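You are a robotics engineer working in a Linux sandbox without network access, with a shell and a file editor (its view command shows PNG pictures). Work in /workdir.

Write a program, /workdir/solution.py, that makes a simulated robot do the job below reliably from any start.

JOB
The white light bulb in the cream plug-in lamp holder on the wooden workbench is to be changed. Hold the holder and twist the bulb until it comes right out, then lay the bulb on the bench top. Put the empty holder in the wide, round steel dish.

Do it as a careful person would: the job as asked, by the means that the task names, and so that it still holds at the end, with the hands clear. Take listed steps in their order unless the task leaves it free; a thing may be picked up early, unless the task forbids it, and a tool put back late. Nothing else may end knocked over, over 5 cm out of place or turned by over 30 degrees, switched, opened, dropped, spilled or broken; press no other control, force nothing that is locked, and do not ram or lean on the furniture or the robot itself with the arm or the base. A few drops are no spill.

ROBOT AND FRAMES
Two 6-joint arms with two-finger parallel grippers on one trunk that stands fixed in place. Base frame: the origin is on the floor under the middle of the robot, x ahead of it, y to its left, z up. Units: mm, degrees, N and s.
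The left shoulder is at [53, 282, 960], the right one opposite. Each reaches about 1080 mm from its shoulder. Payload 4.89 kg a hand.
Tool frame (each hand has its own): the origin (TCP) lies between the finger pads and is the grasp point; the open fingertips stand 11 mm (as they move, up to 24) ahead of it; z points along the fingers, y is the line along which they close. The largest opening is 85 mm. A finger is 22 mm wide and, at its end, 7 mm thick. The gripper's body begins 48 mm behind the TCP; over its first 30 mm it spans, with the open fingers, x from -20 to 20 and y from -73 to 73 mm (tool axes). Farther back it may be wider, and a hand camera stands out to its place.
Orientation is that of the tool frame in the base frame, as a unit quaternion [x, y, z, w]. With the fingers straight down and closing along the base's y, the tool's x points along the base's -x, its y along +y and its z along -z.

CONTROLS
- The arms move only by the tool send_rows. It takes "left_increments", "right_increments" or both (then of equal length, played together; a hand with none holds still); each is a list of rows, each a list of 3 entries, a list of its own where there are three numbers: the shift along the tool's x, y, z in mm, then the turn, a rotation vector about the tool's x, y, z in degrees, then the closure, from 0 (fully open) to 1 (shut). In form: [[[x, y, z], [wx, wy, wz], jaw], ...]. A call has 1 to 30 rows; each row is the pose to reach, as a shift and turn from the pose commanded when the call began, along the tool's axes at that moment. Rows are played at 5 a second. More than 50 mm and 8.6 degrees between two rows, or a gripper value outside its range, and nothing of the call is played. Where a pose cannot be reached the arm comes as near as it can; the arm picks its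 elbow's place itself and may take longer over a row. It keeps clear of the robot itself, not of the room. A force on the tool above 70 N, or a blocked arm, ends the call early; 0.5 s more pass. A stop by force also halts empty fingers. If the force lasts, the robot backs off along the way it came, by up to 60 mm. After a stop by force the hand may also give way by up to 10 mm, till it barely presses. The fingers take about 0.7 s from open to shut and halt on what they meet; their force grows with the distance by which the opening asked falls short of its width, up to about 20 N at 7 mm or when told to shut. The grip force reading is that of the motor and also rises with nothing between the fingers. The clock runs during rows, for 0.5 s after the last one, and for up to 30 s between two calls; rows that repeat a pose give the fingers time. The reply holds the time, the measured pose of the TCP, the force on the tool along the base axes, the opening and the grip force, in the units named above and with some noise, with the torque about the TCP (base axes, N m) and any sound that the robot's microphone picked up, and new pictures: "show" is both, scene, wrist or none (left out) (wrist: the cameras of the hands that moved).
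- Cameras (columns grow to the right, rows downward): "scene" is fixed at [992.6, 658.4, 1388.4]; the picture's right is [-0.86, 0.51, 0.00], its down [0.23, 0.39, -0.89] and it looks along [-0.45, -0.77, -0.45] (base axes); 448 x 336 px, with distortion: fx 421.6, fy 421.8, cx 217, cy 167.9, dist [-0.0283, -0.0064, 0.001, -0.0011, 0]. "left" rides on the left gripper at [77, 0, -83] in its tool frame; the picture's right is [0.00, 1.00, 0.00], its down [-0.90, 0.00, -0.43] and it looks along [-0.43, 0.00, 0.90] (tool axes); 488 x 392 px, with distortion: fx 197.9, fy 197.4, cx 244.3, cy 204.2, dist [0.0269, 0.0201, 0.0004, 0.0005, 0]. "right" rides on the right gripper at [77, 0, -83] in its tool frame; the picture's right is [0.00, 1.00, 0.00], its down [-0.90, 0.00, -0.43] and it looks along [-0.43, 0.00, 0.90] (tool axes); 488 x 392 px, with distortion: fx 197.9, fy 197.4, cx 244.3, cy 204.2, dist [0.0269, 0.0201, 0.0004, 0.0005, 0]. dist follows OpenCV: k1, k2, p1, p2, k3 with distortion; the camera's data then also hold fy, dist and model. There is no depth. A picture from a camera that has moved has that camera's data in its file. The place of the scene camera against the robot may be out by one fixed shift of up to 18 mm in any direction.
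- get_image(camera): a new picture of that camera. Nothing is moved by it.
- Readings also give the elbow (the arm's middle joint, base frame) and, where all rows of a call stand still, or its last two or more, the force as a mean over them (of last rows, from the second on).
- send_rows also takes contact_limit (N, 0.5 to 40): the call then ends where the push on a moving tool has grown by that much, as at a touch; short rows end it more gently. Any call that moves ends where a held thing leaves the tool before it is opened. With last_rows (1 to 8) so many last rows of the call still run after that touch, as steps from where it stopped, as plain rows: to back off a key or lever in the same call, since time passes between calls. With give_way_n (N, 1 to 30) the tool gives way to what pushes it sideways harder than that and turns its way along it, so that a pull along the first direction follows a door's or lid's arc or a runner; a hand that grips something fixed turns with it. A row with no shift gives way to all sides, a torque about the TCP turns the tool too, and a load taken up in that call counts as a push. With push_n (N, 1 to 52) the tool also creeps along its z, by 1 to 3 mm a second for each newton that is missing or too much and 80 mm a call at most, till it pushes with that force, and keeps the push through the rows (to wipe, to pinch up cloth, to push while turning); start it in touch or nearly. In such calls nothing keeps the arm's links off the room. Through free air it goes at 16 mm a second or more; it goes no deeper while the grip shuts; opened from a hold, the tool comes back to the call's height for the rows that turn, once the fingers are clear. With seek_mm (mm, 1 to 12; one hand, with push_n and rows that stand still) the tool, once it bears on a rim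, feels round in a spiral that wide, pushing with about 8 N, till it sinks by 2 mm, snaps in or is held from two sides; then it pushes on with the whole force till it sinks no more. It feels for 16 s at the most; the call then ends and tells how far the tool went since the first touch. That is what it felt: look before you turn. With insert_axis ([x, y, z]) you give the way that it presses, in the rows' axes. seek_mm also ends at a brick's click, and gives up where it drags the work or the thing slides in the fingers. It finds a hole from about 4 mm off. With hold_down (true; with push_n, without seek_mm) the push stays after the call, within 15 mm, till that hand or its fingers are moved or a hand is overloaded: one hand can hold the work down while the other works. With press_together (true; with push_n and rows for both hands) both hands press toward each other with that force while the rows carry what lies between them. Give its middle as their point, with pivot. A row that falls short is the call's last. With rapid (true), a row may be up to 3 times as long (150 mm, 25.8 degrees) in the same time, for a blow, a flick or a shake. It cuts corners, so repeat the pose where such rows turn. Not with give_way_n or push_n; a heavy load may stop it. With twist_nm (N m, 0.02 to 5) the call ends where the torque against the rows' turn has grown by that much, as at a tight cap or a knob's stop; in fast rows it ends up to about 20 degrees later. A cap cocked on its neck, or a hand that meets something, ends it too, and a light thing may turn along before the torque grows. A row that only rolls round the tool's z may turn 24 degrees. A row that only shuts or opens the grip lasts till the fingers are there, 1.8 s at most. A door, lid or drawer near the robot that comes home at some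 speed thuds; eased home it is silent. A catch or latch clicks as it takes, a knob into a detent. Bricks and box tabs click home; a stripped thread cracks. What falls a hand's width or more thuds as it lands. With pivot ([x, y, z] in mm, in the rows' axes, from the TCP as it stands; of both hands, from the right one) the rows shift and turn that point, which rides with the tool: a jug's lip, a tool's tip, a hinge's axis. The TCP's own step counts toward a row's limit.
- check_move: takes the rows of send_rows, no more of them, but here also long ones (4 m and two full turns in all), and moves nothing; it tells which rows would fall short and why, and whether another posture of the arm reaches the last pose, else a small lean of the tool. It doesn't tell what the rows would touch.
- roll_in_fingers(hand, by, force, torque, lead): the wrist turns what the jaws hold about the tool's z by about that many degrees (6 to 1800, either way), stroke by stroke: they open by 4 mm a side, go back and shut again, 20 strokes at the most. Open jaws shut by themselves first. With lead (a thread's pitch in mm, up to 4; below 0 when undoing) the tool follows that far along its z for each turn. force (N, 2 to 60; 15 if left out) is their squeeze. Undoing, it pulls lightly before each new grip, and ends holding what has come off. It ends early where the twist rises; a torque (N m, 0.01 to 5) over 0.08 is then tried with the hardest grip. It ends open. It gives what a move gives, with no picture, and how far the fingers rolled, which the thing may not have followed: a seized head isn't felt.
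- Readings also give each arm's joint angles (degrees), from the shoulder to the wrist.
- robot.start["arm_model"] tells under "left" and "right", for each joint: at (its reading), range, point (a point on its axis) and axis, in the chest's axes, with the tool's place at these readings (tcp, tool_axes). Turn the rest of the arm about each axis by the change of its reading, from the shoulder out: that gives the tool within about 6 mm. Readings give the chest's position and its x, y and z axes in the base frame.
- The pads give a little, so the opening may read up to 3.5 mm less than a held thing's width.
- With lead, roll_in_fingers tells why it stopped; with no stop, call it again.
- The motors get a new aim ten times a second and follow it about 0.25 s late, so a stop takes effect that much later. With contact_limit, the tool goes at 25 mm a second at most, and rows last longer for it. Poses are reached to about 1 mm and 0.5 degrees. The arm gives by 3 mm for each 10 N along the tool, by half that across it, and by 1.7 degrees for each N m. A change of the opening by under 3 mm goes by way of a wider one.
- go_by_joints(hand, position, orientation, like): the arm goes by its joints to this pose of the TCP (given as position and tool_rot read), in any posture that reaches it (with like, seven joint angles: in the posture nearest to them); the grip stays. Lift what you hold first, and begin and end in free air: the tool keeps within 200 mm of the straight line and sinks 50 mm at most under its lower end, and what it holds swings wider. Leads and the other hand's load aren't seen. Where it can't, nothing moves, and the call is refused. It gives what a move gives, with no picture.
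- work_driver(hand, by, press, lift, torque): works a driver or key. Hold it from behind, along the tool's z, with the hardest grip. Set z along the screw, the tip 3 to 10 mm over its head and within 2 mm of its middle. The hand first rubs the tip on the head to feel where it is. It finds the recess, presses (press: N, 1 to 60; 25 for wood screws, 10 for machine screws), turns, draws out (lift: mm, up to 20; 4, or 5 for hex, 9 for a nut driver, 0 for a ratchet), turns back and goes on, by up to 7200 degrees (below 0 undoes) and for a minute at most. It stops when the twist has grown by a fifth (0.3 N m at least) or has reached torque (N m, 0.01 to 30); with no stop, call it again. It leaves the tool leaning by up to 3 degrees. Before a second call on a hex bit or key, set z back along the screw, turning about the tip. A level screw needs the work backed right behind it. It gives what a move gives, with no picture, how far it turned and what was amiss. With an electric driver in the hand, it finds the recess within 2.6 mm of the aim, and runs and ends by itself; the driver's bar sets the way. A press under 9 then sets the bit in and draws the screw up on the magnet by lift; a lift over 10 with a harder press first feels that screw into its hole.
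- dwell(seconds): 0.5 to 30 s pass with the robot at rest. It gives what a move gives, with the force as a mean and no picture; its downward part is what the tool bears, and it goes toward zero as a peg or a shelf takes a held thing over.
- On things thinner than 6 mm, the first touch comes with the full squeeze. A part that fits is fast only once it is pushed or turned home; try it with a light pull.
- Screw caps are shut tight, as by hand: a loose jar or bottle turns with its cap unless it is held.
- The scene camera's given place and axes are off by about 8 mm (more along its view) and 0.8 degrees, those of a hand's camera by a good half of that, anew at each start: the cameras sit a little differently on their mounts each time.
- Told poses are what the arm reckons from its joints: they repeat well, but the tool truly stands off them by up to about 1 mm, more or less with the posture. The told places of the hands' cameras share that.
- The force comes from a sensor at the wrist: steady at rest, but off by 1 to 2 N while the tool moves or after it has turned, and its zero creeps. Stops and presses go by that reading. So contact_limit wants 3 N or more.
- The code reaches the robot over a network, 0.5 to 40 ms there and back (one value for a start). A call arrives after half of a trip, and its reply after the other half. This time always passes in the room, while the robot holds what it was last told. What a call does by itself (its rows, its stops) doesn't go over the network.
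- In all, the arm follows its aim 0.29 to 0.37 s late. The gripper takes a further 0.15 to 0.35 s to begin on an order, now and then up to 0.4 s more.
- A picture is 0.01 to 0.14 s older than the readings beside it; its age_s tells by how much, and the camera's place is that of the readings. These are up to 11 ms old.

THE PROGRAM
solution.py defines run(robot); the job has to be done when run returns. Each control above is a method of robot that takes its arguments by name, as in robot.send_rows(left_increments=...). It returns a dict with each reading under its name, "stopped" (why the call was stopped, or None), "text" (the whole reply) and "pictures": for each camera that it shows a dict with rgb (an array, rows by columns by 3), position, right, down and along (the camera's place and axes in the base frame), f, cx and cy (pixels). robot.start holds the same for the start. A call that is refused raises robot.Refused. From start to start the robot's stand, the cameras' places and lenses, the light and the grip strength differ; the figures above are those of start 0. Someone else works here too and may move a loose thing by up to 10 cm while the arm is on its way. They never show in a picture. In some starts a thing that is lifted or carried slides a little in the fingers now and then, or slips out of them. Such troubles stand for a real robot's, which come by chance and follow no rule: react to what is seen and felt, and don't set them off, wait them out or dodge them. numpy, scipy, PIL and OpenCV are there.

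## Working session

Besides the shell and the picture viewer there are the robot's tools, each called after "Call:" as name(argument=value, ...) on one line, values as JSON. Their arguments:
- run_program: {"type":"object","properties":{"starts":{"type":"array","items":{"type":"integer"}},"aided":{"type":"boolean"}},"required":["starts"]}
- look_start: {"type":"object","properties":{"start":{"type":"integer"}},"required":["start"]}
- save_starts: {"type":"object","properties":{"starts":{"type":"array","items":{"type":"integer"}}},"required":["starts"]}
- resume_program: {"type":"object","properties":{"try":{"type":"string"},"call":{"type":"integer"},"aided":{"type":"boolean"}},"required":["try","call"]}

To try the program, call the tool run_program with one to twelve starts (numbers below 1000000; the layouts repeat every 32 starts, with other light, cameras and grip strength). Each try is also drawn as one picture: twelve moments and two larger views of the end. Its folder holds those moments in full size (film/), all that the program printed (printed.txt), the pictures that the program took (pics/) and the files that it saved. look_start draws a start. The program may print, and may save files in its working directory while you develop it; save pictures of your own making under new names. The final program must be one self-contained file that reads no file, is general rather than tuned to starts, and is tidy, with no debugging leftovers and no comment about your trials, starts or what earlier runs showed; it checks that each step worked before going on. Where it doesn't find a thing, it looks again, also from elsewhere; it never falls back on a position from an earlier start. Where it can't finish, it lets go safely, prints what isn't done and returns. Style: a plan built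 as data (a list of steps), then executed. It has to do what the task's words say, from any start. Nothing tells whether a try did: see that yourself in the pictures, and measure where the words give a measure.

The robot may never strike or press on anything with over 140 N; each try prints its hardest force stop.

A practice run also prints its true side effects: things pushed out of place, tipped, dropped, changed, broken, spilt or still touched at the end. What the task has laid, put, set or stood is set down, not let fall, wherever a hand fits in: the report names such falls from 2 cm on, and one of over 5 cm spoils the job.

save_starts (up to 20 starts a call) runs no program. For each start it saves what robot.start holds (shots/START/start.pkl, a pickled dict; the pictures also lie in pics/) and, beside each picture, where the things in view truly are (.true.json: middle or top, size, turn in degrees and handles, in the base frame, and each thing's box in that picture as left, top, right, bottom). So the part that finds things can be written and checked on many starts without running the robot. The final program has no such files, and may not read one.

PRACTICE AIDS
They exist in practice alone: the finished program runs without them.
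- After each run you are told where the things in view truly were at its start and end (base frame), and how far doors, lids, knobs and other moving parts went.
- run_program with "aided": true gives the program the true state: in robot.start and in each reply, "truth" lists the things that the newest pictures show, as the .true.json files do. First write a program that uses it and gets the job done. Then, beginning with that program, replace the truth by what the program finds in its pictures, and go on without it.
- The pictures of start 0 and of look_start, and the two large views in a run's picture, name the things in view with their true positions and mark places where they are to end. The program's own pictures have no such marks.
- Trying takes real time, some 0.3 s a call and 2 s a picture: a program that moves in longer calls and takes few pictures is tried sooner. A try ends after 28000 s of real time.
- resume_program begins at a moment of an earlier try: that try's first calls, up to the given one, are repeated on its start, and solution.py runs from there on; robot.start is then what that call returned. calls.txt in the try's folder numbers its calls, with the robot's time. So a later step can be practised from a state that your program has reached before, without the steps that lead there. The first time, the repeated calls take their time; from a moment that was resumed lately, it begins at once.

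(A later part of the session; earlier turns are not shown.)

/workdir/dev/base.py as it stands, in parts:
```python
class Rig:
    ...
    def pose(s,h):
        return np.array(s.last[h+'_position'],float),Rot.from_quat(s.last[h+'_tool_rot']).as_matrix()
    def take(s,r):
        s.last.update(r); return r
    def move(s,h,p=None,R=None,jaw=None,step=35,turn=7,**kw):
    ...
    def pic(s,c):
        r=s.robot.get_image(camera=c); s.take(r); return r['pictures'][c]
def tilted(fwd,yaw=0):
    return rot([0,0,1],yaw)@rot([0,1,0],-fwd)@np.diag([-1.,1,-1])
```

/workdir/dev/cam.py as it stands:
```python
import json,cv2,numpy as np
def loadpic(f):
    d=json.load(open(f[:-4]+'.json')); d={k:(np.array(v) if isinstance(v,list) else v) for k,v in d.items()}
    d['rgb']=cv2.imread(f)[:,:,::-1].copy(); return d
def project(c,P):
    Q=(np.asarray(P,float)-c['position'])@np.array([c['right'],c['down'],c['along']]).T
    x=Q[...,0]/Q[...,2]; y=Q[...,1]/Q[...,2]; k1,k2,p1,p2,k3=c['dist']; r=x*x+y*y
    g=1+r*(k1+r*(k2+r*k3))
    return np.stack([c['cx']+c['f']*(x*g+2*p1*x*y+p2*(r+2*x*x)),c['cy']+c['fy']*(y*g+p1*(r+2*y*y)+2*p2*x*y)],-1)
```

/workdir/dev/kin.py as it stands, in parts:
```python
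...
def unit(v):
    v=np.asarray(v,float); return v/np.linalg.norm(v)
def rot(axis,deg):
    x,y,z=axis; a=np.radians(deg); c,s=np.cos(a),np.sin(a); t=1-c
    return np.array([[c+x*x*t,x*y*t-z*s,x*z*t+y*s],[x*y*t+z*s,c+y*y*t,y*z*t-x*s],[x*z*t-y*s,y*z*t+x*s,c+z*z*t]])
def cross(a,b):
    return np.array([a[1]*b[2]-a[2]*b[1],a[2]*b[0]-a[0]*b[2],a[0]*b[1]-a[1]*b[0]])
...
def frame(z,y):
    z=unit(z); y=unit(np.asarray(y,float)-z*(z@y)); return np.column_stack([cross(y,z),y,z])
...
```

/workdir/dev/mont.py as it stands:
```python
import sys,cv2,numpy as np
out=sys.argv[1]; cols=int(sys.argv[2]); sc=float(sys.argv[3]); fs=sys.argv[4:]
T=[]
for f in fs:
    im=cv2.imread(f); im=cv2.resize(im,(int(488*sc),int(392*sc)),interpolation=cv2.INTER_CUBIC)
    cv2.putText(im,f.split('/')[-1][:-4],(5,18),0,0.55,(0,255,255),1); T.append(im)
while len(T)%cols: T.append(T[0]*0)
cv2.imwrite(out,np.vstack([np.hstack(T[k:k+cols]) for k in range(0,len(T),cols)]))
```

Call:
run_program(starts=[1], aided=true)

```text
start 1: the program ran to its end; ended at 64 s after 24 calls; force stops 0; side effects: lamp holder is still touched; bulb is still touched; picture: runs/005_start1/film.png
truly, at the start (base frame, mm): plug-in lamp holder middle [973.0, 133.0, 901.0], turned 56.0 degrees; steel parts dish middle [930.0, -200.0, 901.0], turned 0.0 degrees; pencil middle [823.0, 30.0, 884.0], turned -82.0 degrees
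truly, at the end (base frame, mm): plug-in lamp holder middle [904.0, 198.0, 944.0], turned 73.0 degrees; steel parts dish middle [930.0, -200.0, 901.0], turned 0.0 degrees; light bulb middle [878.0, 126.0, 982.0], turned -5.0 degrees; pencil middle [823.0, 30.0, 884.0], turned -82.0 degrees; bare pine moulding middle [1013.0, 350.0, 888.0], turned 90.0 degrees; small glazed picture middle [1008.0, -10.0, 887.0], turned -86.0 degrees; sanding block middle [898.0, 510.0, 895.0], turned -20.0 degrees; foam wax pad middle [1118.0, 520.0, 889.0]; sponge middle [1158.0, -190.0, 896.0]; glue bottle middle [1318.0, 350.0, 967.0], turned -75.0 degrees
truly, parts that move: right finishing bench drawer slides from 0 (shut) to 385 (open) mm: 0 at the start, 0 to 0 on the way, 0 at the end; left finishing bench drawer slides from 0 (shut) to 385 (open) mm: 0 at the start, 0 to 0 on the way, 0 at the end
71623 -0.00687088 -0.23605159] [7.62005456 0.26140839 8.64618033]
left -> [903. 210. 950.] err [-1.2  0.1  0.1] 0.3 None w 31.9 F [-0.5, -0.1, -2.0] q [0.2, 43.4, 0.0, 69.7, 138.7, 72.5, 84.5]
a [-0.30601453 -0.85151869  0.42575935] [874.9286196  119.1057241  984.44713795]
right -> [ 838.2   16.9 1035.5] err [-0.2 -0.1 -0.1] 0.3 None w 85.3 F [2.9, 4.5, 3.1] q [7.7, 46.8, 0.0, 70.8, 161.9, 36.7, 140.9]
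right -> [ 862.7   85.  1001.5] err [0.  0.3 0.4] 0.1 None w 85.3 F [2.9, 4.5, 2.2] q [12.5, 56.4, 0.0, 58.4, 163.3, 40.2, 146.1]
right -> [874.9 119.1 984.4] err [-0.   0.1 -0.1] 0.1 None w 85.3 F [-0.1, -0.3, 0.8] q [14.7, 61.9, 0.0, 50.6, 162.6, 41.9, 148.4]
right -> [874.9 119.2 984.3] err [ 0.1 -0.4  0.2] 0.0 None w 59.7 F [0.1, -1.0, 0.1] q [14.7, 61.8, 0.0, 50.6, 162.6, 41.8, 148.3]
time_s: 25.3
left_position: [901.9, 210.1, 949.9]
left_tool_rot: [-0.622, 0.737, -0.257, 0.063]
left_wrist_force: [-0.4, 1.2, -1.7]
left_mean force: [-0.16, 0.94, -1.58]
left_torque: [-0.06, -0.11, -0.05]
left_gripper_width: 31.9
left_gripper_force: 40.0
left_joint angles: [0.2, 43.4, 0.0, 69.6, 138.7, 72.6, 84.5]
left_elbow: [352.0, 411.8, 1269.0]
right_position: [875.0, 118.8, 984.5]
right_tool_rot: [0.692, 0.484, 0.437, -0.308]
right_wrist_force: [0.1, -1.0, 0.1]
right_mean force: [0.1, -0.59, 0.64]
right_torque: [0.04, 0.01, 0.04]
right_gripper_width: 59.7
right_gripper_force: 39.0
right_joint angles: [14.7, 61.8, 0.0, 50.6, 162.6, 41.8, 148.3]
right_elbow: [420.9, -318.1, 1161.2]
right joints allow a turn about the tool's z of: [20.0, -320.0]
chest position: [-0.0, 0.1, 959.9]
chest axes: [[1.0, 0.0, 0.0], [0.0, 1.0, 0.0], [0.0, 0.0, 1.0]]
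time_s: 64.4
left_position: [901.8, 208.6, 950.4]
left_tool_rot: [-0.622, 0.737, -0.257, 0.062]
left_wrist_force: [-0.3, 0.9, -1.1]
left_torque: [-0.11, -0.06, -0.05]
left_gripper_width: 31.9
left_gripper_force: 39.5
left_joint angles: [0.3, 43.4, 0.0, 69.6, 138.7, 72.6, 84.6]
left_elbow: [352.2, 411.1, 1269.0]
right_position: [871.8, 107.9, 991.4]
right_tool_rot: [0.84, 0.07, 0.225, -0.489]
right_wrist_force: [-7.1, -10.4, -5.8]
right_torque: [1.26, -0.38, -0.45]
right_gripper_width: 59.7
right_gripper_force: 38.8
right_joint angles: [14.0, 60.2, 0.0, 53.1, 163.4, 41.1, -151.6]
right_elbow: [416.1, -324.0, 1171.0]
chest position: [-0.0, 0.1, 959.9]
chest axes: [[1.0, 0.0, 0.0], [0.0, 1.0, 0.0], [0.0, 0.0, 1.0]]
fingers rolled: -660.0
strokes: 4
stopped: it has come off its thread and is still held
[904. 198. 944.] [878. 126. 982.]
```

```bash
cd /workdir && head -c 2600 runs/005_start1/printed.txt; python3 dev/mont.py dev/m.png 4 1.0 $(ls runs/005_start1/pics/*.png | grep -v 000_ | tail -12)
```

```text
left -> [ 780.  200. 1220.] err [ 0.4  0.5 -0.4] 0.3 None w 85.3 F [-0.1, 0.2, -0.2] q [7.3, 28.7, 0.0, 47.3, 90.6, 91.9, 7.3]
left -> [ 932.9  138.6 1012.3] err [ 0.2 -0.5 -0.4] 0.4 None w 59.2 F [3.7, -3.2, 1.5] q [10.8, 54.3, 0.0, 35.7, 109.0, 94.9, 105.2]
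[973. 133. 901.] [974.  60. 918.]
left -> [962.9 140.3 927.5] err [0.4 0.1 0.7] 0.0 None w 59.2 F [3.4, -2.8, 1.7] q [10.3, 62.0, 0.0, 33.2, 114.3, 94.7, 104.6]
left -> [969.6 140.6 908.6] err [ 0.  -0.3  0.5] 0.0 None w 59.2 F [-0.1, -0.2, 0.5] q [10.2, 64.0, 0.0, 32.2, 115.1, 94.7, 104.5]
left -> [969.6 140.3 909.1] err [-0.1  0.   0. ] 0.0 None w 31.9 F [-0.2, -0.4, 0.0] q [10.2, 64.0, 0.0, 32.2, 115.1, 94.6, 104.5]
time_s: 11.2
left_position: [969.5, 140.3, 909.1]
left_tool_rot: [0.728, -0.665, 0.117, -0.123]
left_wrist_force: [-0.2, -0.4, 0.0]
left_mean force: [0.01, -0.3, 0.28]
left_torque: [0.06, -0.04, 0.02]
left_gripper_width: 31.9
left_gripper_force: 39.8
left_joint angles: [10.2, 64.0, 0.0, 32.2, 115.1, 94.6, 104.5]
left_elbow: [434.9, 345.9, 1146.9]
right_position: [539.8, -151.3, 1148.5]
right_tool_rot: [0.0, 1.0, 0.0, 0.001]
right_wrist_force: [0.3, -0.1, -0.1]
right_mean force: [0.01, -0.17, -0.19]
right_torque: [0.02, 0.04, 0.02]
right_gripper_width: 85.3
right_gripper_force: 0.0
right_joint angles: [15.1, 5.5, 0.0, 83.4, 89.0, 90.0, 15.1]
right_elbow: [98.0, -402.9, 1383.0]
left joints allow a turn about the tool's z of: [280.0, -70.0]
chest position: [-0.0, 0.1, 959.9]
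chest axes: [[1.0, 0.0, 0.0], [0.0, 1.0, 0.0], [0.0, 0.0, 1.0]]
left -> [969.5 140.3 949.1] err [ 0.2  0.1 -0.9] 0.1 None w 31.9 F [0.5, -0.4, -1.5] q [10.2, 63.4, 0.0, 27.6, 109.9, 94.7, 104.5]
in hand [ 0.97171623 -0.00687088 -0.23605159] [7.62005456 0.26140839 8.64618033]
left -> [903. 210. 950.] err [-1.2  0.1  0.1] 0.3 None w 31.9 F [-0.5, -0.1, -2.0] q [0.2, 43.4, 0.0, 69.7, 138.7, 72.5, 84.5]
a [-0.30601453 -0.85151869  0.42575935] [874.9286196  119.1057241  984.44713795]
right -> [ 838.2   16.9 1035.5] err [-0.2 -0.1 -0.1] 0.3 None w 85.3 F [2.9, 4.5, 3.1] q [7.7, 46.8, 0.0, 70.8, 161.9, 36.7, 140.9]
right -> [ 862.7   85.  1001.5] err [0.  0.3 0.4] 0.1 None w 85.3 F [2.9, 4.5, 2.2] q [12.5, 56.4, 0.0, 58.4, 163.3, 40.2, 146.1]
right -> [874.9 119.1 984.4] err [-0.   0.1 -0.1] 0.1 None w 85.3 F [-0.1, -0.3, 0.8] q [14.7, 61.9, 0.0, 50.6, 162.6, 41.9, 148.4]
right -> [874.9 119.2 984.3] err [ 0.1 -0.4  0.2] 0.0 None w 59.7 F [0.1, -1.0, 0.1] q [14.7, 61.8, 0.0, 50.6, 162.6, 41.8, 148.3]
time_s: 25.3
left_position: [901.9, 210.1, 949.9]
left_tool_rot: [-0.622, 0.737, -0.257, 0.063]
left_wrist_force: [-0.4, 1.2,
```

View /workdir/dev/m.png

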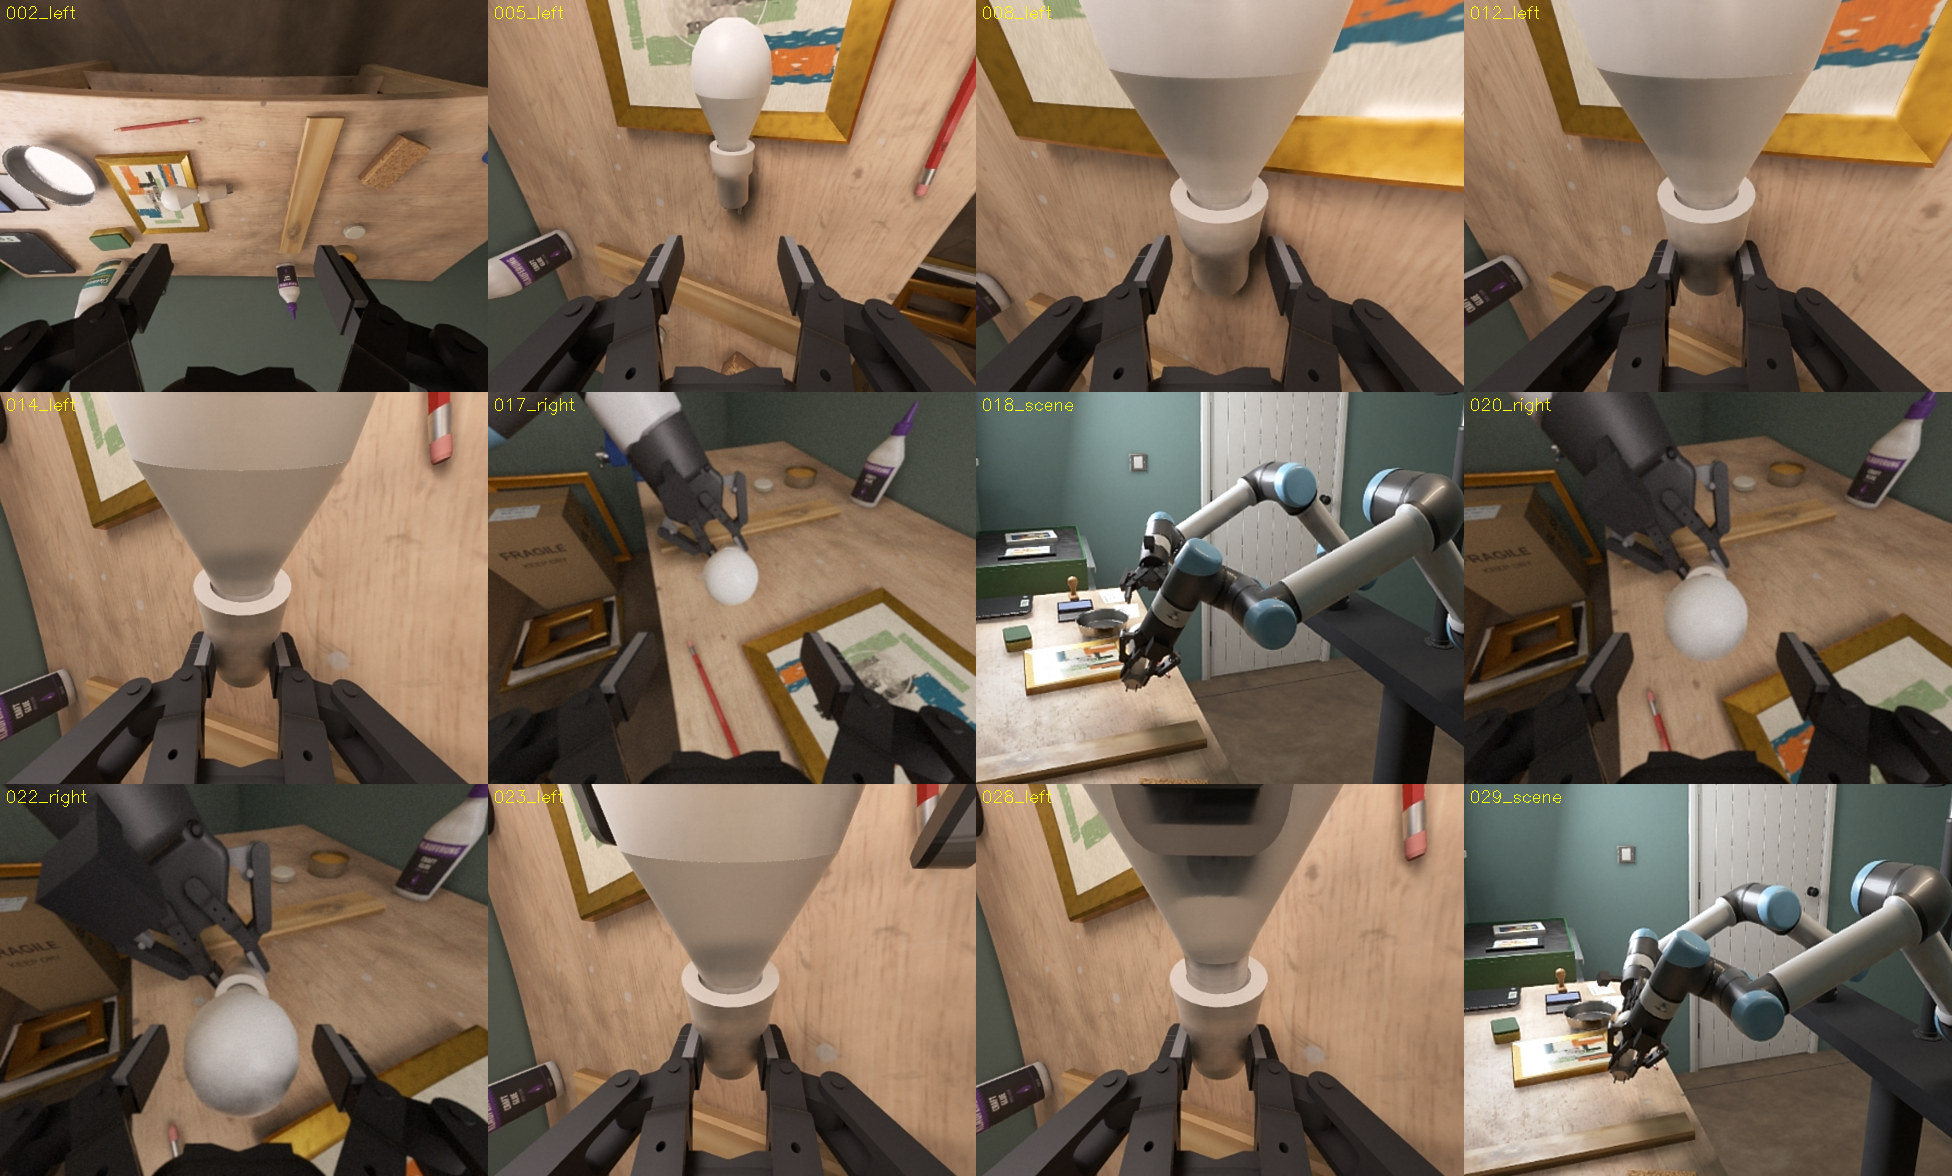

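```bash
cd /workdir && ls -la runs/005_start1/film runs/005_start1/pics | tail -60 | awk '{print $9,$5}' | tr '\n' ' '; cat runs/005_start1/calls.txt | tail -8
```

```text
    . 4096 .. 4096 00_0s.png 207347 01_6s.png 195355 02_6s.png 195355 03_13s.png 192715 04_19s.png 201762 05_19s.png 219233 06_19s.png 219233 07_25s.png 198113 08_64s.png 198974 09_64s.png 216575 10_64s.png 216575 11_64s.png 216658       . 4096 .. 4096 000_left.json 269 000_left.png 234872 000_right.json 272 000_right.png 274674 000_scene.json 277 000_scene.png 199834 002_left.json 270 002_left.png 236488 005_left.json 275 005_left.png 254271 008_left.json 274 008_left.png 232918 012_left.json 275 012_left.png 235887 014_left.json 273 014_left.png 231516 017_right.json 277 017_right.png 285580 018_scene.json 277 018_scene.png 206512 020_right.json 276 020_right.png 279808 022_right.json 276 022_right.png 277918 023_left.json 272 023_left.png 233544 028_left.json 272 028_left.png 235193 029_scene.json 277 029_scene.png 204120 17 20.5 s get_image
18 23.0 s send_rows
19 23.0 s get_image
20 23.1 s get_image
21 25.3 s send_rows
22 64.4 s roll_in_fingers
23 64.4 s get_image
24 64.4 s get_image
```

View /workdir/runs/005_start1/film.png

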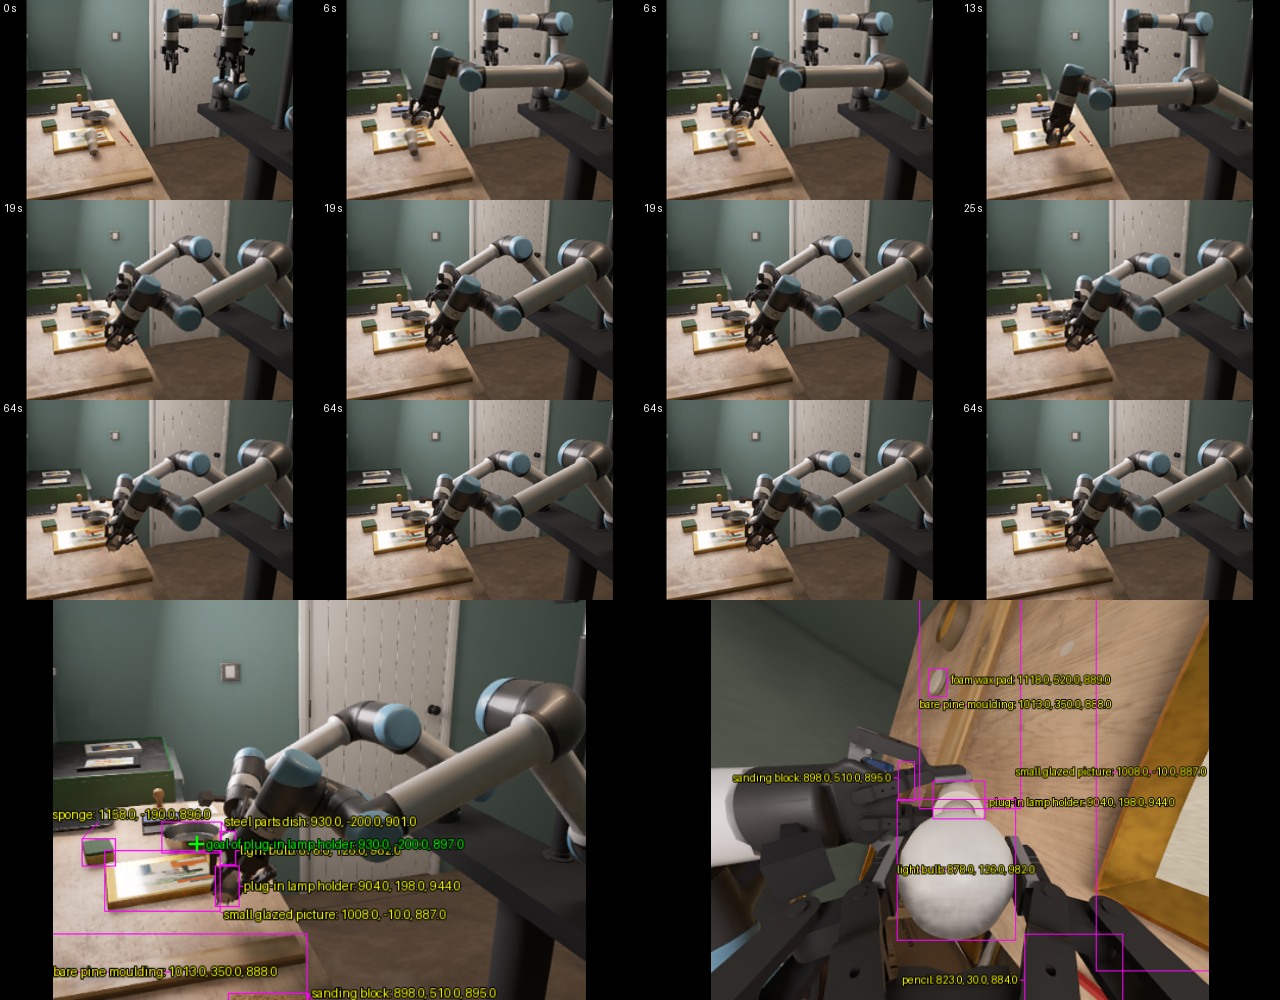

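```bash
cd /workdir && cat > dev/e3.py <<'E'
def run(robot):
    g=Rig(robot); g.jaw={'left':1.,'right':1.}
    def show(r): print({k:r[k] for k in r if 'force' in k or 'torque' in k})
    show(g.take(robot.dwell(seconds=1)))
    for k in range(4):
        p,R=g.pose('right'); show(g.move('right',p-R[:,2]*6))
    g.pic('left')
    p,R=g.pose('right'); g.move('right',p-R[:,2]*25); g.pic('left'); g.pic('right')
    p,R=g.pose('right'); g.move('right',p-R[:,2]*60,R@rot([0,0,1],60)); g.pic('left'); g.pic('right')
    p,R=g.pose('right'); g.move('right',p,R@rot([0,0,1],90)); g.pic('left'); g.pic('right');g.pic('scene')
E
cat dev/kin.py dev/base.py dev/e3.py > solution.py
```

```text
(no output)
```

Call:
resume_program(try="runs/005_start1", call=24, aided=true)

```text
start 1: the program ran to its end; ended at 78 s after 16 calls; force stops 0; side effects: lamp holder is still touched; bulb is still touched; picture: runs/006_start1/film.png
truly, at the start (base frame, mm): plug-in lamp holder middle [973.0, 133.0, 901.0], turned 56.0 degrees; steel parts dish middle [930.0, -200.0, 901.0], turned 0.0 degrees; pencil middle [823.0, 30.0, 884.0], turned -82.0 degrees
truly, at the end (base frame, mm): plug-in lamp holder middle [904.0, 198.0, 944.0], turned 73.0 degrees; steel parts dish middle [930.0, -200.0, 901.0], turned 0.0 degrees; light bulb middle [843.0, 28.0, 1032.0], turned -173.0 degrees; pencil middle [823.0, 30.0, 884.0], turned -82.0 degrees; bare pine moulding middle [1013.0, 350.0, 888.0], turned 90.0 degrees; small glazed picture middle [1008.0, -10.0, 887.0], turned -86.0 degrees; sanding block middle [898.0, 510.0, 895.0], turned -20.0 degrees; order card middle [843.0, -350.0, 880.0], turned -96.0 degrees; sponge middle [1158.0, -190.0, 896.0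]; glue bottle middle [1318.0, 350.0, 967.0], turned -75.0 degrees
truly, parts that move: right finishing bench drawer slides from 0 (shut) to 385 (open) mm: 0 at the start, 0 to 0 on the way, 0 at the end; left finishing bench drawer slides from 0 (shut) to 385 (open) mm: 0 at the start, 0 to 0 on the way, 0 at the end
{'left_wrist_force': [0.0, 1.1, -1.1], 'left_mean force': [-0.18, 0.75, -0.95], 'left_torque': [-0.14, -0.03, -0.07], 'left_gripper_force': 40.0, 'right_wrist_force': [-7.4, -10.3, -5.6], 'right_mean force': [-7.34, -10.41, -5.8], 'right_torque': [1.23, -0.4, -0.5], 'right_gripper_force': 39.1}
right -> [869.8 102.8 993.7] err [0.2 0.  0.6] 0.0 None w 59.7 F [-6.5, -10.6, -6.2] q [13.6, 59.4, 0.0, 54.2, 163.5, 40.9, -151.9]
{'left_wrist_force': [-0.9, 1.0, -1.4], 'left_torque': [-0.15, -0.15, -0.03], 'left_gripper_force': 39.6, 'right_wrist_force': [-6.5, -10.6, -6.2], 'right_torque': [1.31, -0.35, -0.38], 'right_gripper_force': 39.5}
right -> [868.1  97.7 996.8] err [-0.3 -0.5 -0.5] 0.1 None w 59.7 F [-6.3, -10.1, -5.8] q [13.3, 58.5, 0.0, 55.5, 163.7, 40.6, -152.2]
{'left_wrist_force': [-0.5, 1.4, -1.7], 'left_torque': [-0.2, -0.12, -0.06], 'left_gripper_force': 39.7, 'right_wrist_force': [-6.3, -10.1, -5.8], 'right_torque': [1.22, -0.34, -0.41], 'right_gripper_force': 38.6}
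right -> [866.   92.1 998.8] err [0.  0.3 0.3] 0.0 None w 59.7 F [-6.3, -10.4, -6.8] q [13.0, 57.7, 0.0, 56.6, 163.7, 40.4, -152.6]
{'left_wrist_force': [-0.4, 1.1, -1.2], 'left_torque': [-0.15, -0.08, -0.04], 'left_gripper_force': 39.3, 'right_wrist_force': [-6.3, -10.4, -6.8], 'right_torque': [1.39, -0.38, -0.4], 'right_gripper_force': 38.9}
right -> [ 864.2   87.3 1001.6] err [0.6 0.2 0.4] 0.1 None w 59.7 F [-6.5, -10.2, -6.0] q [12.6, 57.0, 0.0, 57.6, 163.8, 40.1, -152.9]
{'left_wrist_force': [-0.8, 0.4, -1.2], 'left_torque': [-0.07, -0.13, 0.0], 'left_gripper_force': 39.8, 'right_wrist_force': [-6.5, -10.2, -6.0], 'right_torque': [1.29, -0.35, -0.41], 'right_gripper_force': 38.4}
right -> [ 857.1   66.2 1012.5] err [-1.2 -0.6 -0.5] 0.1 None w 59.7 F [-7.0, -10.8, -5.8] q [11.2, 53.7, 0.0, 62.3, 163.9, 39.0, -154.4]
right -> [ 837.4   14.4 1037.3] err [ 0.6 -0.   0.5] 0.3 None w 58.9 F [-6.9, -10.3, -4.8] q [7.5, 46.6, 0.0, 71.0, 161.9, 36.3, -99.0]
right -> [ 838.    14.4 1037.8] err [ 0.1  0.2 -0.1] 0.2 None w 58.9 F [-4.7, -7.0, -2.0] q [7.5, 46.6, 0.0, 71.0, 162.2, 36.5, -8.8]
```

```bash
cd /workdir && python3 dev/mont.py dev/m.png 4 1.0 $(ls runs/006_start1/pics/*.png | tail -8)
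```

```text
(no output)
```

View /workdir/dev/m.png

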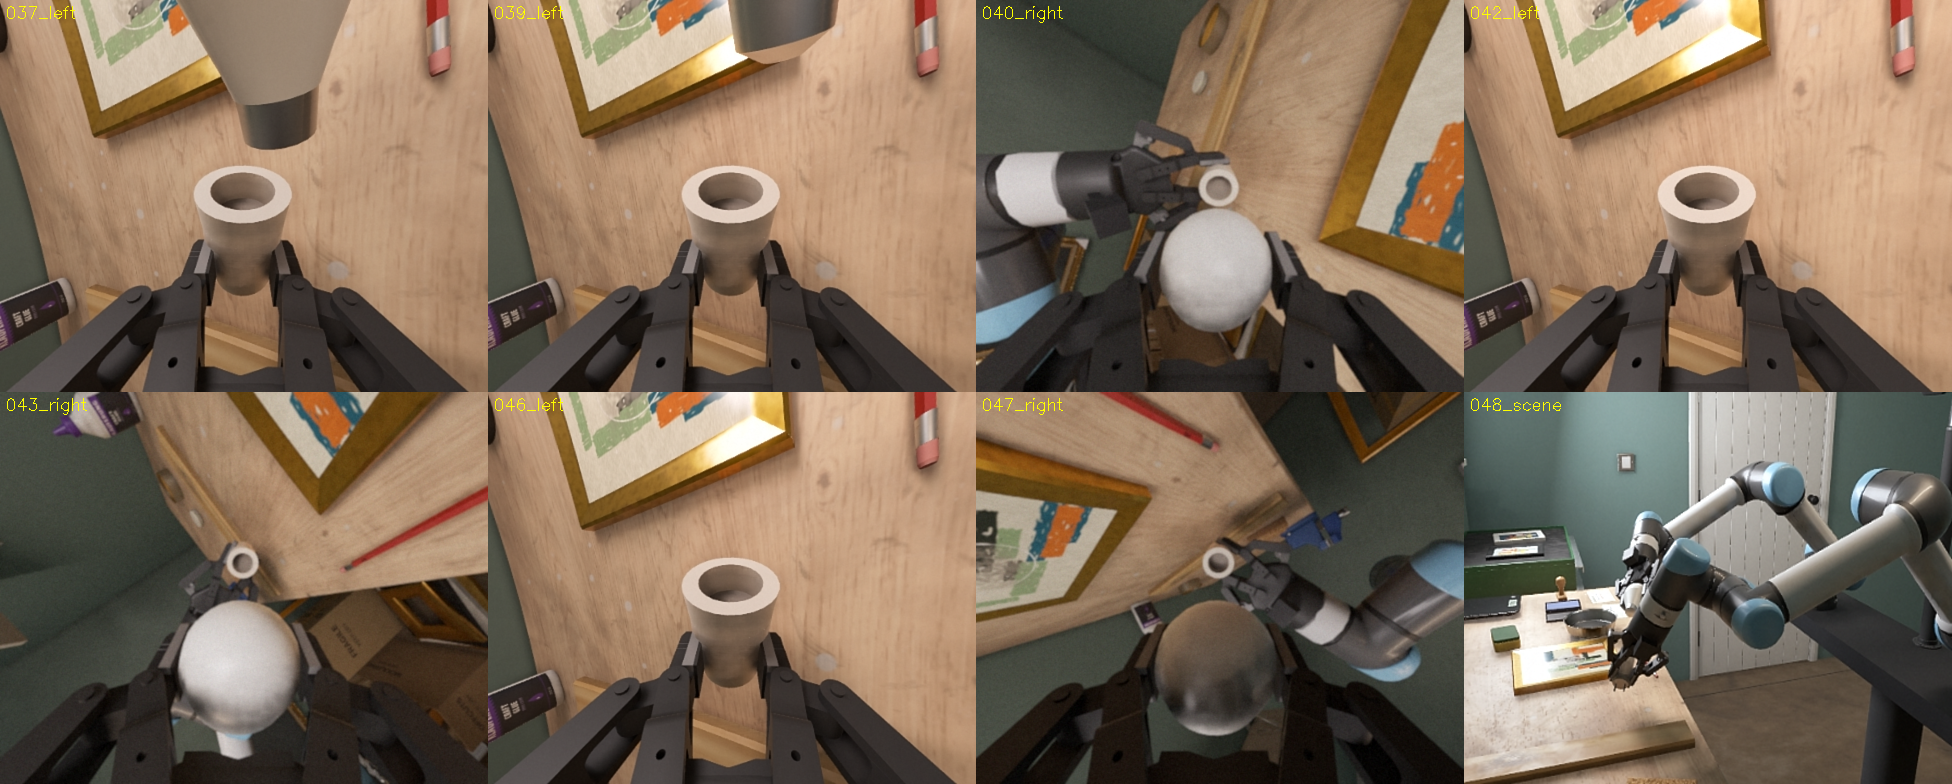

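```bash
cd /workdir && cat > dev/e4.py <<'E'
def run(robot):
    g=Rig(robot)
    g.move('left',[600,150,1100],tilted(0))
    g.move('right',[600,-100,1190],rot([0,0,1],90)@tilted(64)); 
    g.pic('right'); print('L',g.pose('left'))
    g.move('left',None,tilted(0,-90)); g.pic('right'); print('L',g.pose('left'))
    g.move('left',jaw=0.62); g.pic('right')
    g.move('left',None,tilted(0,0),jaw=0); g.move('left',None,tilted(0,90)); g.pic('right')
    g.move('right',[600,-300,1220],tilted(0))
    g.move('left',[760,230,1000],tilted(0))
    for R in (tilted(0),rot([0,1,0],-25)@tilted(0,-90)):
      for j in (0,0.3,0.45,0.6,1):
        g.move('left',[760,230,935],R,jaw=j); g.pic('left')
        r=g.move('left',[760,230,880],contact_limit=3,step=4)
        print('TOUCH',j,r['left_gripper_width'],r['left_position'],r['left_wrist_force'],r['stopped'])
    g.move('left',[760,230,1000])
E
cat dev/kin.py dev/base.py dev/e4.py > solution.py
```

```text
(no output)
```

Call:
run_program(starts=[3], aided=true)

```text
start 3: the program ran to its end; ended at 67 s after 43 calls; force stops 0; side effects: none; picture: runs/007_start3/film.png
truly, at the start (base frame, mm): plug-in lamp holder middle [873.0, 133.0, 901.0], turned 56.0 degrees; steel parts dish middle [830.0, -200.0, 901.0], turned 0.0 degrees; order card middle [743.0, -350.0, 880.0], turned -96.0 degrees; pencil middle [723.0, 30.0, 884.0], turned -82.0 degrees
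truly, at the end (base frame, mm): plug-in lamp holder middle [873.0, 133.0, 901.0], turned 56.0 degrees; steel parts dish middle [830.0, -200.0, 901.0], turned 0.0 degrees; bare pine moulding middle [913.0, 350.0, 888.0], turned 90.0 degrees; light bulb middle [874.0, 60.0, 918.0], turned 56.0 degrees; pencil middle [723.0, 30.0, 884.0], turned -82.0 degrees; sanding block middle [798.0, 510.0, 895.0], turned -20.0 degrees; small glazed picture middle [908.0, -10.0, 887.0], turned -86.0 degrees; order card middle [743.0, -350.0, 880.0], turned -96.0 degrees; foam wax pad middle [1018.0, 520.0, 889.0]; order card middle [768.0, -510.0, 880.0], turned -86.0 degrees
truly, parts that move: left finishing bench drawer slides from 0 (shut) to 385 (open) mm: 0 at the start, 0 to 0 on the way, 0 at the end
-85.2]
left -> [760. 230. 880.] err [ 0.4 -0.4 32. ] 0.2 stopped in row 8 (left hand): the force on the tool changed by as much as was asked; the commanded pose now lies on the row's line, as far along as the tool got w 60.0 F [-0.3, 0.4, 0.9] q [5.3, 29.9, 0.0, 97.6, 152.2, 92.2, -85.2]
TOUCH 0.3 60.0 [760.4, 229.6, 912.0] [-0.3, 0.4, 0.9] stopped in row 8 (left hand): the force on the tool changed by as much as was asked; the commanded pose now lies on the row's line, as far along as the tool got
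left -> [760. 230. 935.] err [-1.   0.1  0.3] 0.3 None w 47.3 F [-0.1, -0.6, 0.6] q [5.3, 27.9, 0.0, 97.0, 150.1, 92.3, -85.2]
left -> [760. 230. 880.] err [ 0.4 -0.1 31.9] 0.0 stopped in row 8 (left hand): the force on the tool changed by as much as was asked; the commanded pose now lies on the row's line, as far along as the tool got w 47.3 F [0.0, 0.8, 0.7] q [5.3, 29.9, 0.0, 97.9, 153.0, 92.3, -85.2]
TOUCH 0.45 47.3 [760.4, 229.9, 911.9] [0.0, 0.8, 0.7] stopped in row 8 (left hand): the force on the tool changed by as much as was asked; the commanded pose now lies on the row's line, as far along as the tool got
left -> [760. 230. 935.] err [-0.5  0.   0.1] 0.2 None w 34.0 F [-0.1, 0.3, -0.4] q [5.3, 28.0, 0.0, 96.6, 149.3, 92.2, -85.2]
left -> [760. 230. 880.] err [-0.1  0.2 30.6] 0.0 stopped in row 8 (left hand): the force on the tool changed by as much as was asked; the commanded pose now lies on the row's line, as far along as the tool got w 34.3 F [-0.3, 0.2, 2.0] q [5.3, 30.0, 0.0, 97.7, 152.5, 92.2, -85.2]
TOUCH 0.6 34.3 [759.9, 230.2, 910.6] [-0.3, 0.2, 2.0] stopped in row 8 (left hand): the force on the tool changed by as much as was asked; the commanded pose now lies on the row's line, as far along as the tool got
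left -> [760. 230. 935.] err [-0.2  0.2 -0.1] 0.3 None w 0.0 F [0.2, 0.3, -0.1] q [5.3, 28.0, 0.0, 96.9, 150.1, 92.3, -85.2]
left -> [760. 230. 880.] err [-0.2  0.1 23.7] 0.0 stopped in row 10 (left hand): the force on the tool changed by as much as was asked; the commanded pose now lies on the row's line, as far along as the tool got w 0.0 F [0.2, -0.4, 1.3] q [5.3, 30.5, 0.0, 98.4, 154.1, 92.3, -85.2]
TOUCH 1 0.0 [759.8, 230.1, 903.7] [0.2, -0.4, 1.3] stopped in row 10 (left hand): the force on the tool changed by as much as was asked; the commanded pose now lies on the row's line, as far along as the tool got
left -> [ 760.  230. 1000.] err [-0.1  0.   0.6] 0.0 None w 0.0 F [-0.4, -0.2, 0.1] q [5.3, 23.5, 0.0, 92.7, 141.4, 92.3, -85.2]
```

```bash
cd /workdir && grep TOUCH runs/007_start3/printed.txt | cut -c1-70; grep -A3 '^L ' runs/007_start3/printed.txt | tr -d '\n' | cut -c1-700; echo; cat > dev/p2.py <<'E'
import sys,glob; sys.path.insert(0,'dev')
from cam import *; from kin import *
fs=[f for f in sorted(glob.glob('runs/007_start3/pics/*right.png')) if '000_' not in f]
T=[]
for f in fs[:3]:
    c=loadpic(f); s,t=np.meshgrid(np.arange(-130,130,1/2.4),np.arange(290,-40,-1/2.4))
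    P=np.stack([600+s,150+0*s,1100+t],-1); uv=project(c,P).astype('f4')
    im=cv2.remap(c['rgb'],uv[...,0],uv[...,1],cv2.INTER_CUBIC); im=((im/255.)**0.55*255).astype('u1')
    for k in range(-120,121,20):
        x=int((k+130)*2.4); cv2.putText(im,str(k),(x-10,12),0,0.35,(255,0,0),1)
        for r in range(-20,281,20): cv2.circle(im,(x,int((290-r)*2.4)),1,(255,0,0),-1); cv2.putText(im,str(r),(0,int((290-r)*2.4)),0,0.35,(255,0,0),1)
    T.append(im)
cv2.imwrite('dev/m.png',np.hstack(T)[:,:,::-1])
E
python3 dev/p2.py
```

```text
TOUCH 0 84.8 [760.0, 229.9, 891.4] [0.3, -0.2, 0.9] stopped in row 13 
TOUCH 0.3 60.0 [760.3, 229.8, 899.0] [0.0, 0.0, 1.9] stopped in row 11
TOUCH 0.45 47.3 [759.6, 230.1, 901.8] [-0.2, 0.2, 2.0] stopped in row 
TOUCH 0.6 34.0 [760.0, 229.9, 903.6] [-0.2, 0.1, 1.7] stopped in row 1
TOUCH 1 0.0 [759.8, 230.0, 904.1] [-0.2, 0.1, 1.2] stopped in row 10 (
TOUCH 0 85.2 [760.2, 229.9, 910.0] [0.4, -0.3, 2.0] stopped in row 9 (
TOUCH 0.3 60.0 [760.4, 229.6, 912.0] [-0.3, 0.4, 0.9] stopped in row 8
TOUCH 0.45 47.3 [760.4, 229.9, 911.9] [0.0, 0.8, 0.7] stopped in row 8
TOUCH 0.6 34.3 [759.9, 230.2, 910.6] [-0.3, 0.2, 2.0] stopped in row 8
TOUCH 1 0.0 [759.8, 230.1, 903.7] [0.2, -0.4, 1.3] stopped in row 10 (
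L (array([ 600.3,  149.9, 1100.4]), array([[-0.999998,  0.      ,  0.002   ],       [ 0.      ,  1.      ,  0.      ],       [-0.002   ,  0.      , -0.999998]]))left -> [ 600.3  149.9 1100.4] err [0.1 0.  0.1] 0.2 None w 85.2 F [0.5, 2.5, -2.1] q [13.7, 13.4, 0.0, 81.1, 94.5, 89.9, -76.5]L (array([ 600.4,  149.9, 1100.5]), array([[ 0.00282785,  0.999995  , -0.00141642],       [ 0.999995  , -0.00282985, -0.00141242],       [-0.00141642, -0.00141242, -0.999998  ]]))left -> [ 600.4  149.9 1100.5] err [0. 0. 0.] 0.0 None w 32.5 F [0.3, 2.7, -1.9] q [13.7, 13.4, 0.0, 81.1, 94.5, 89.9, -76.4]
```

View /workdir/dev/m.png

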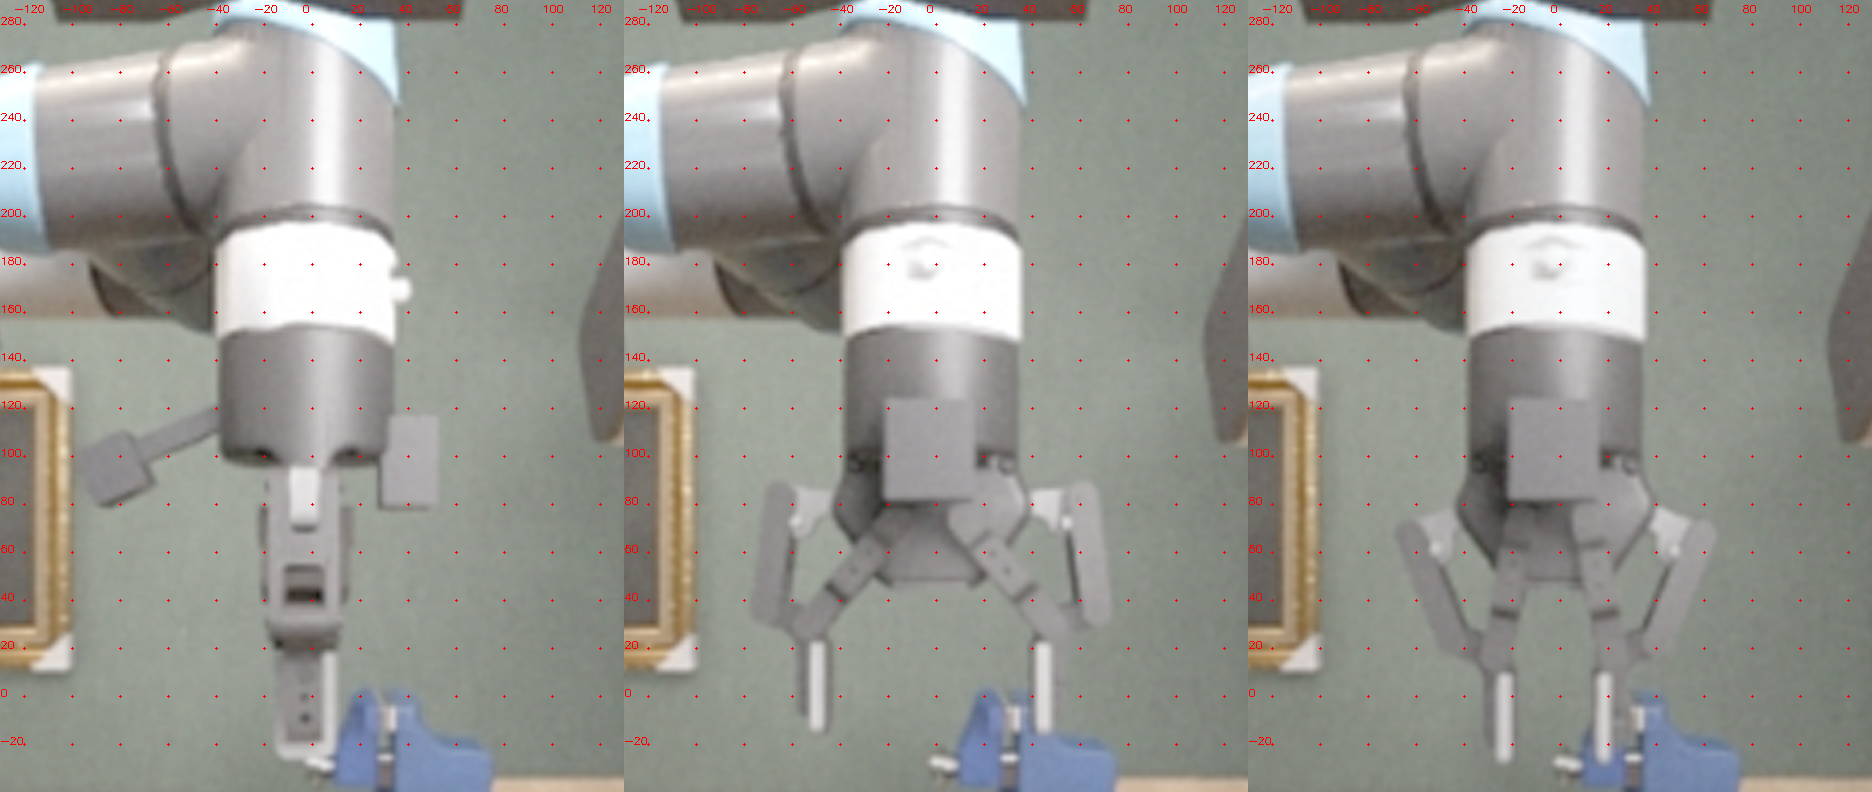

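```bash
cd /workdir && cat > dev/e5.py <<'E'
import pickle
LOG=[]
def tr(g,n):
    return np.array(g.T[n]['centre'])
class Lost(Exception): pass
class Rig2(Rig):
    T={}
    def pic(s,c,tag=''):
        p=Rig.pic(s,c)
        for t in s.last['truth']: s.T[t['name']]=t
        LOG.append(dict(tag=tag,cam=c,pic=p,state={k:v for k,v in s.last.items() if k not in('pictures','text')}))
        print('PIC',tag,c,[(t['name'][-6:],t['centre'],t.get('tilt')) for t in s.last['truth'] if t['name'] in (HN,BN,DN)])
        return p
    def move(s,h,*a,**k):
        r=Rig.move(s,h,*a,**k)
        if 'sound' in r['text'] or 'heard' in r['text']: print('SOUND',r['text'][-200:])
        if r['stopped'] and 'changed by' not in r['stopped']: raise Lost(r['stopped'])
        return r
HN,BN,DN='plug-in lamp holder','light bulb','steel parts dish'
def job(g,robot):
    g.move('left',[700,260,1200],tilted(5)); g.pic('left','survey')
    g.move('left',[700,60,1200],tilted(5)); g.pic('left','survey')
    g.move('right',[700,-260,1200],tilted(5)); g.pic('right','survey')
    X=tr(g,DN)[0]+43
    for k in range(3):
        H=tr(g,HN); B=tr(g,BN); a=unit(B-H)
        roll=np.clip((H[0]-880)/5,0,22)
        z=rot(a,roll)@unit(cross(a,cross(a,[0,0,1.]))); R=frame(z,cross(z,a))
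        G=H-11*a; P=G-z*12
        g.move('left',P-z*120,R,jaw=0.3); g.pic('left','pregrasp')
        if np.linalg.norm(tr(g,HN)-H)>3: print('MOVED'); continue
        g.move('left',P-z*45); g.pic('left','pregrasp2')
        if np.linalg.norm(tr(g,HN)-H)>3: print('MOVED2'); continue
        break
    g.move('left',P,contact_limit=6)
    g.move('left',jaw=1); g.pic('left','gripped')
    g.move('left',g.pose('left')[0]+[0,0,40],step=15); g.pic('left','lifted')
    a=rot([0,0,1],-20)@np.array([0,-np.cos(np.radians(25)),np.sin(np.radians(25))])
    z=rot(a,30)@unit(cross(a,cross(a,[0,0,1.])))
    g.move('left',[X-70,230,950],frame(z,cross(z,a)),step=20); g.pic('left','work')
    H=tr(g,HN); B=tr(g,BN); a=unit(B-H); C=H+95*a
    RR=frame(-a,cross(-a,[0,0,1.]))
    g.move('right',C+a*100,RR); g.pic('right','aim')
    H=tr(g,HN); B=tr(g,BN); a=unit(B-H); C=H+95*a
    g.move('right',C+a*40); g.pic('right','aim2')
    g.move('right',C,contact_limit=6)
    g.move('right',jaw=1)
    r=g.take(robot.roll_in_fingers(hand='right',by=-1080,force=20,lead=-3.6)); print(r['text'][-120:])
    p,R=g.pose('right'); g.move('right',p-R[:,2]*25,contact_limit=8); g.pic('left','out'); g.pic('right','out')
    p,R=g.pose('right'); g.move('right',p-R[:,2]*40)
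    pL,RL=g.pose('left'); g.move('left',[X-90,400,980],tilted(0,-30)); g.pic('left','parked')
    q6=g.last['right_joint angles'][6]
    p,R=g.pose('right')
    Rb=tilted(60,50)
    w=np.degrees(Rot.from_matrix(R.T@Rb).as_rotvec())
    for k in range(2):
        p,R=g.pose('right'); g.move('right',p,R@rot([0,0,1],(-q6+0)/2 * SG),turn=8)
    g.move('right',[X+10,225,960],Rb); g.pic('right','overspot')
    g.move('right',[X+10,225,910.5],contact_limit=8,step=4); g.pic('right','laid')
    g.move('right',jaw=0); g.move('right',g.pose('right')[0]-Rb[:,2]*45+[0,0,20],step=15); g.pic('right','released')
    g.move('right',[X-60,120,1060],tilted(20,40)); g.pic('right','bulbcheck')
    # hand-over
    a=np.array([-1.,0,0]); zL=unit([0,-1,-1]); RL=frame(zL,cross(zL,a)); zR=unit(unit([0,1,-1])*np.cos(np.radians(25))-a*np.sin(np.radians(25))); RR=frame(zR,cross(zR,a))
    M=np.array([X-130,200,950.])
    g.move('right',M-a*9-zR*110,RR,jaw=0.25)
    g.move('left',M-a*51-zL*12,RL,step=20); g.pic('left','offer'); g.pic('right','offer')
    M=tr(g,HN)+a*40
    g.move('right',M-a*9-zR*10,contact_limit=6); g.move('right',jaw=1); g.pic('right','both'); g.pic('left','both')
    g.move('left',jaw=0.3); g.move('left',g.pose('left')[0]-zL*70); g.move('left',[650,350,1150],tilted(0),jaw=0)
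    g.pic('right','taken')
    for k in range(3):
        D=tr(g,DN); d=unit((D-[60,-420,0])*[1,1,0]); yaw=np.degrees(np.arctan2(d[1],d[0]))
        P=D*[1,1,0]-d*33
        g.move('right',P+[0,0,985],tilted(25,yaw),step=20); g.pic('right','overdish')
        if np.linalg.norm(tr(g,DN)-D)>3: print('DISH MOVED'); continue
        break
    g.move('right',P+[0,0,940]); g.pic('right','overdish2')
    g.move('right',P+[0,0,900],contact_limit=4,step=4)
    g.move('right',jaw=0.35); g.move('right',P+[0,0,1020]); g.pic('right','dishcheck')
    g.move('right',[700,-260,1200],tilted(5),jaw=0)
SG=-1
def run(robot):
    g=Rig2(robot); g.T={}; LOG.clear()
    try: job(g,robot)
    except Lost as e:
        print('LOST',e); robot.dwell(seconds=1.5)
        for h in ('left','right'): g.pic(h,'lost')
    finally:
        pickle.dump(dict(log=LOG,start=robot.start),open('log.pkl','wb'))
E
cat dev/kin.py dev/base.py dev/e5.py > solution.py
```

```text
(no output)
```

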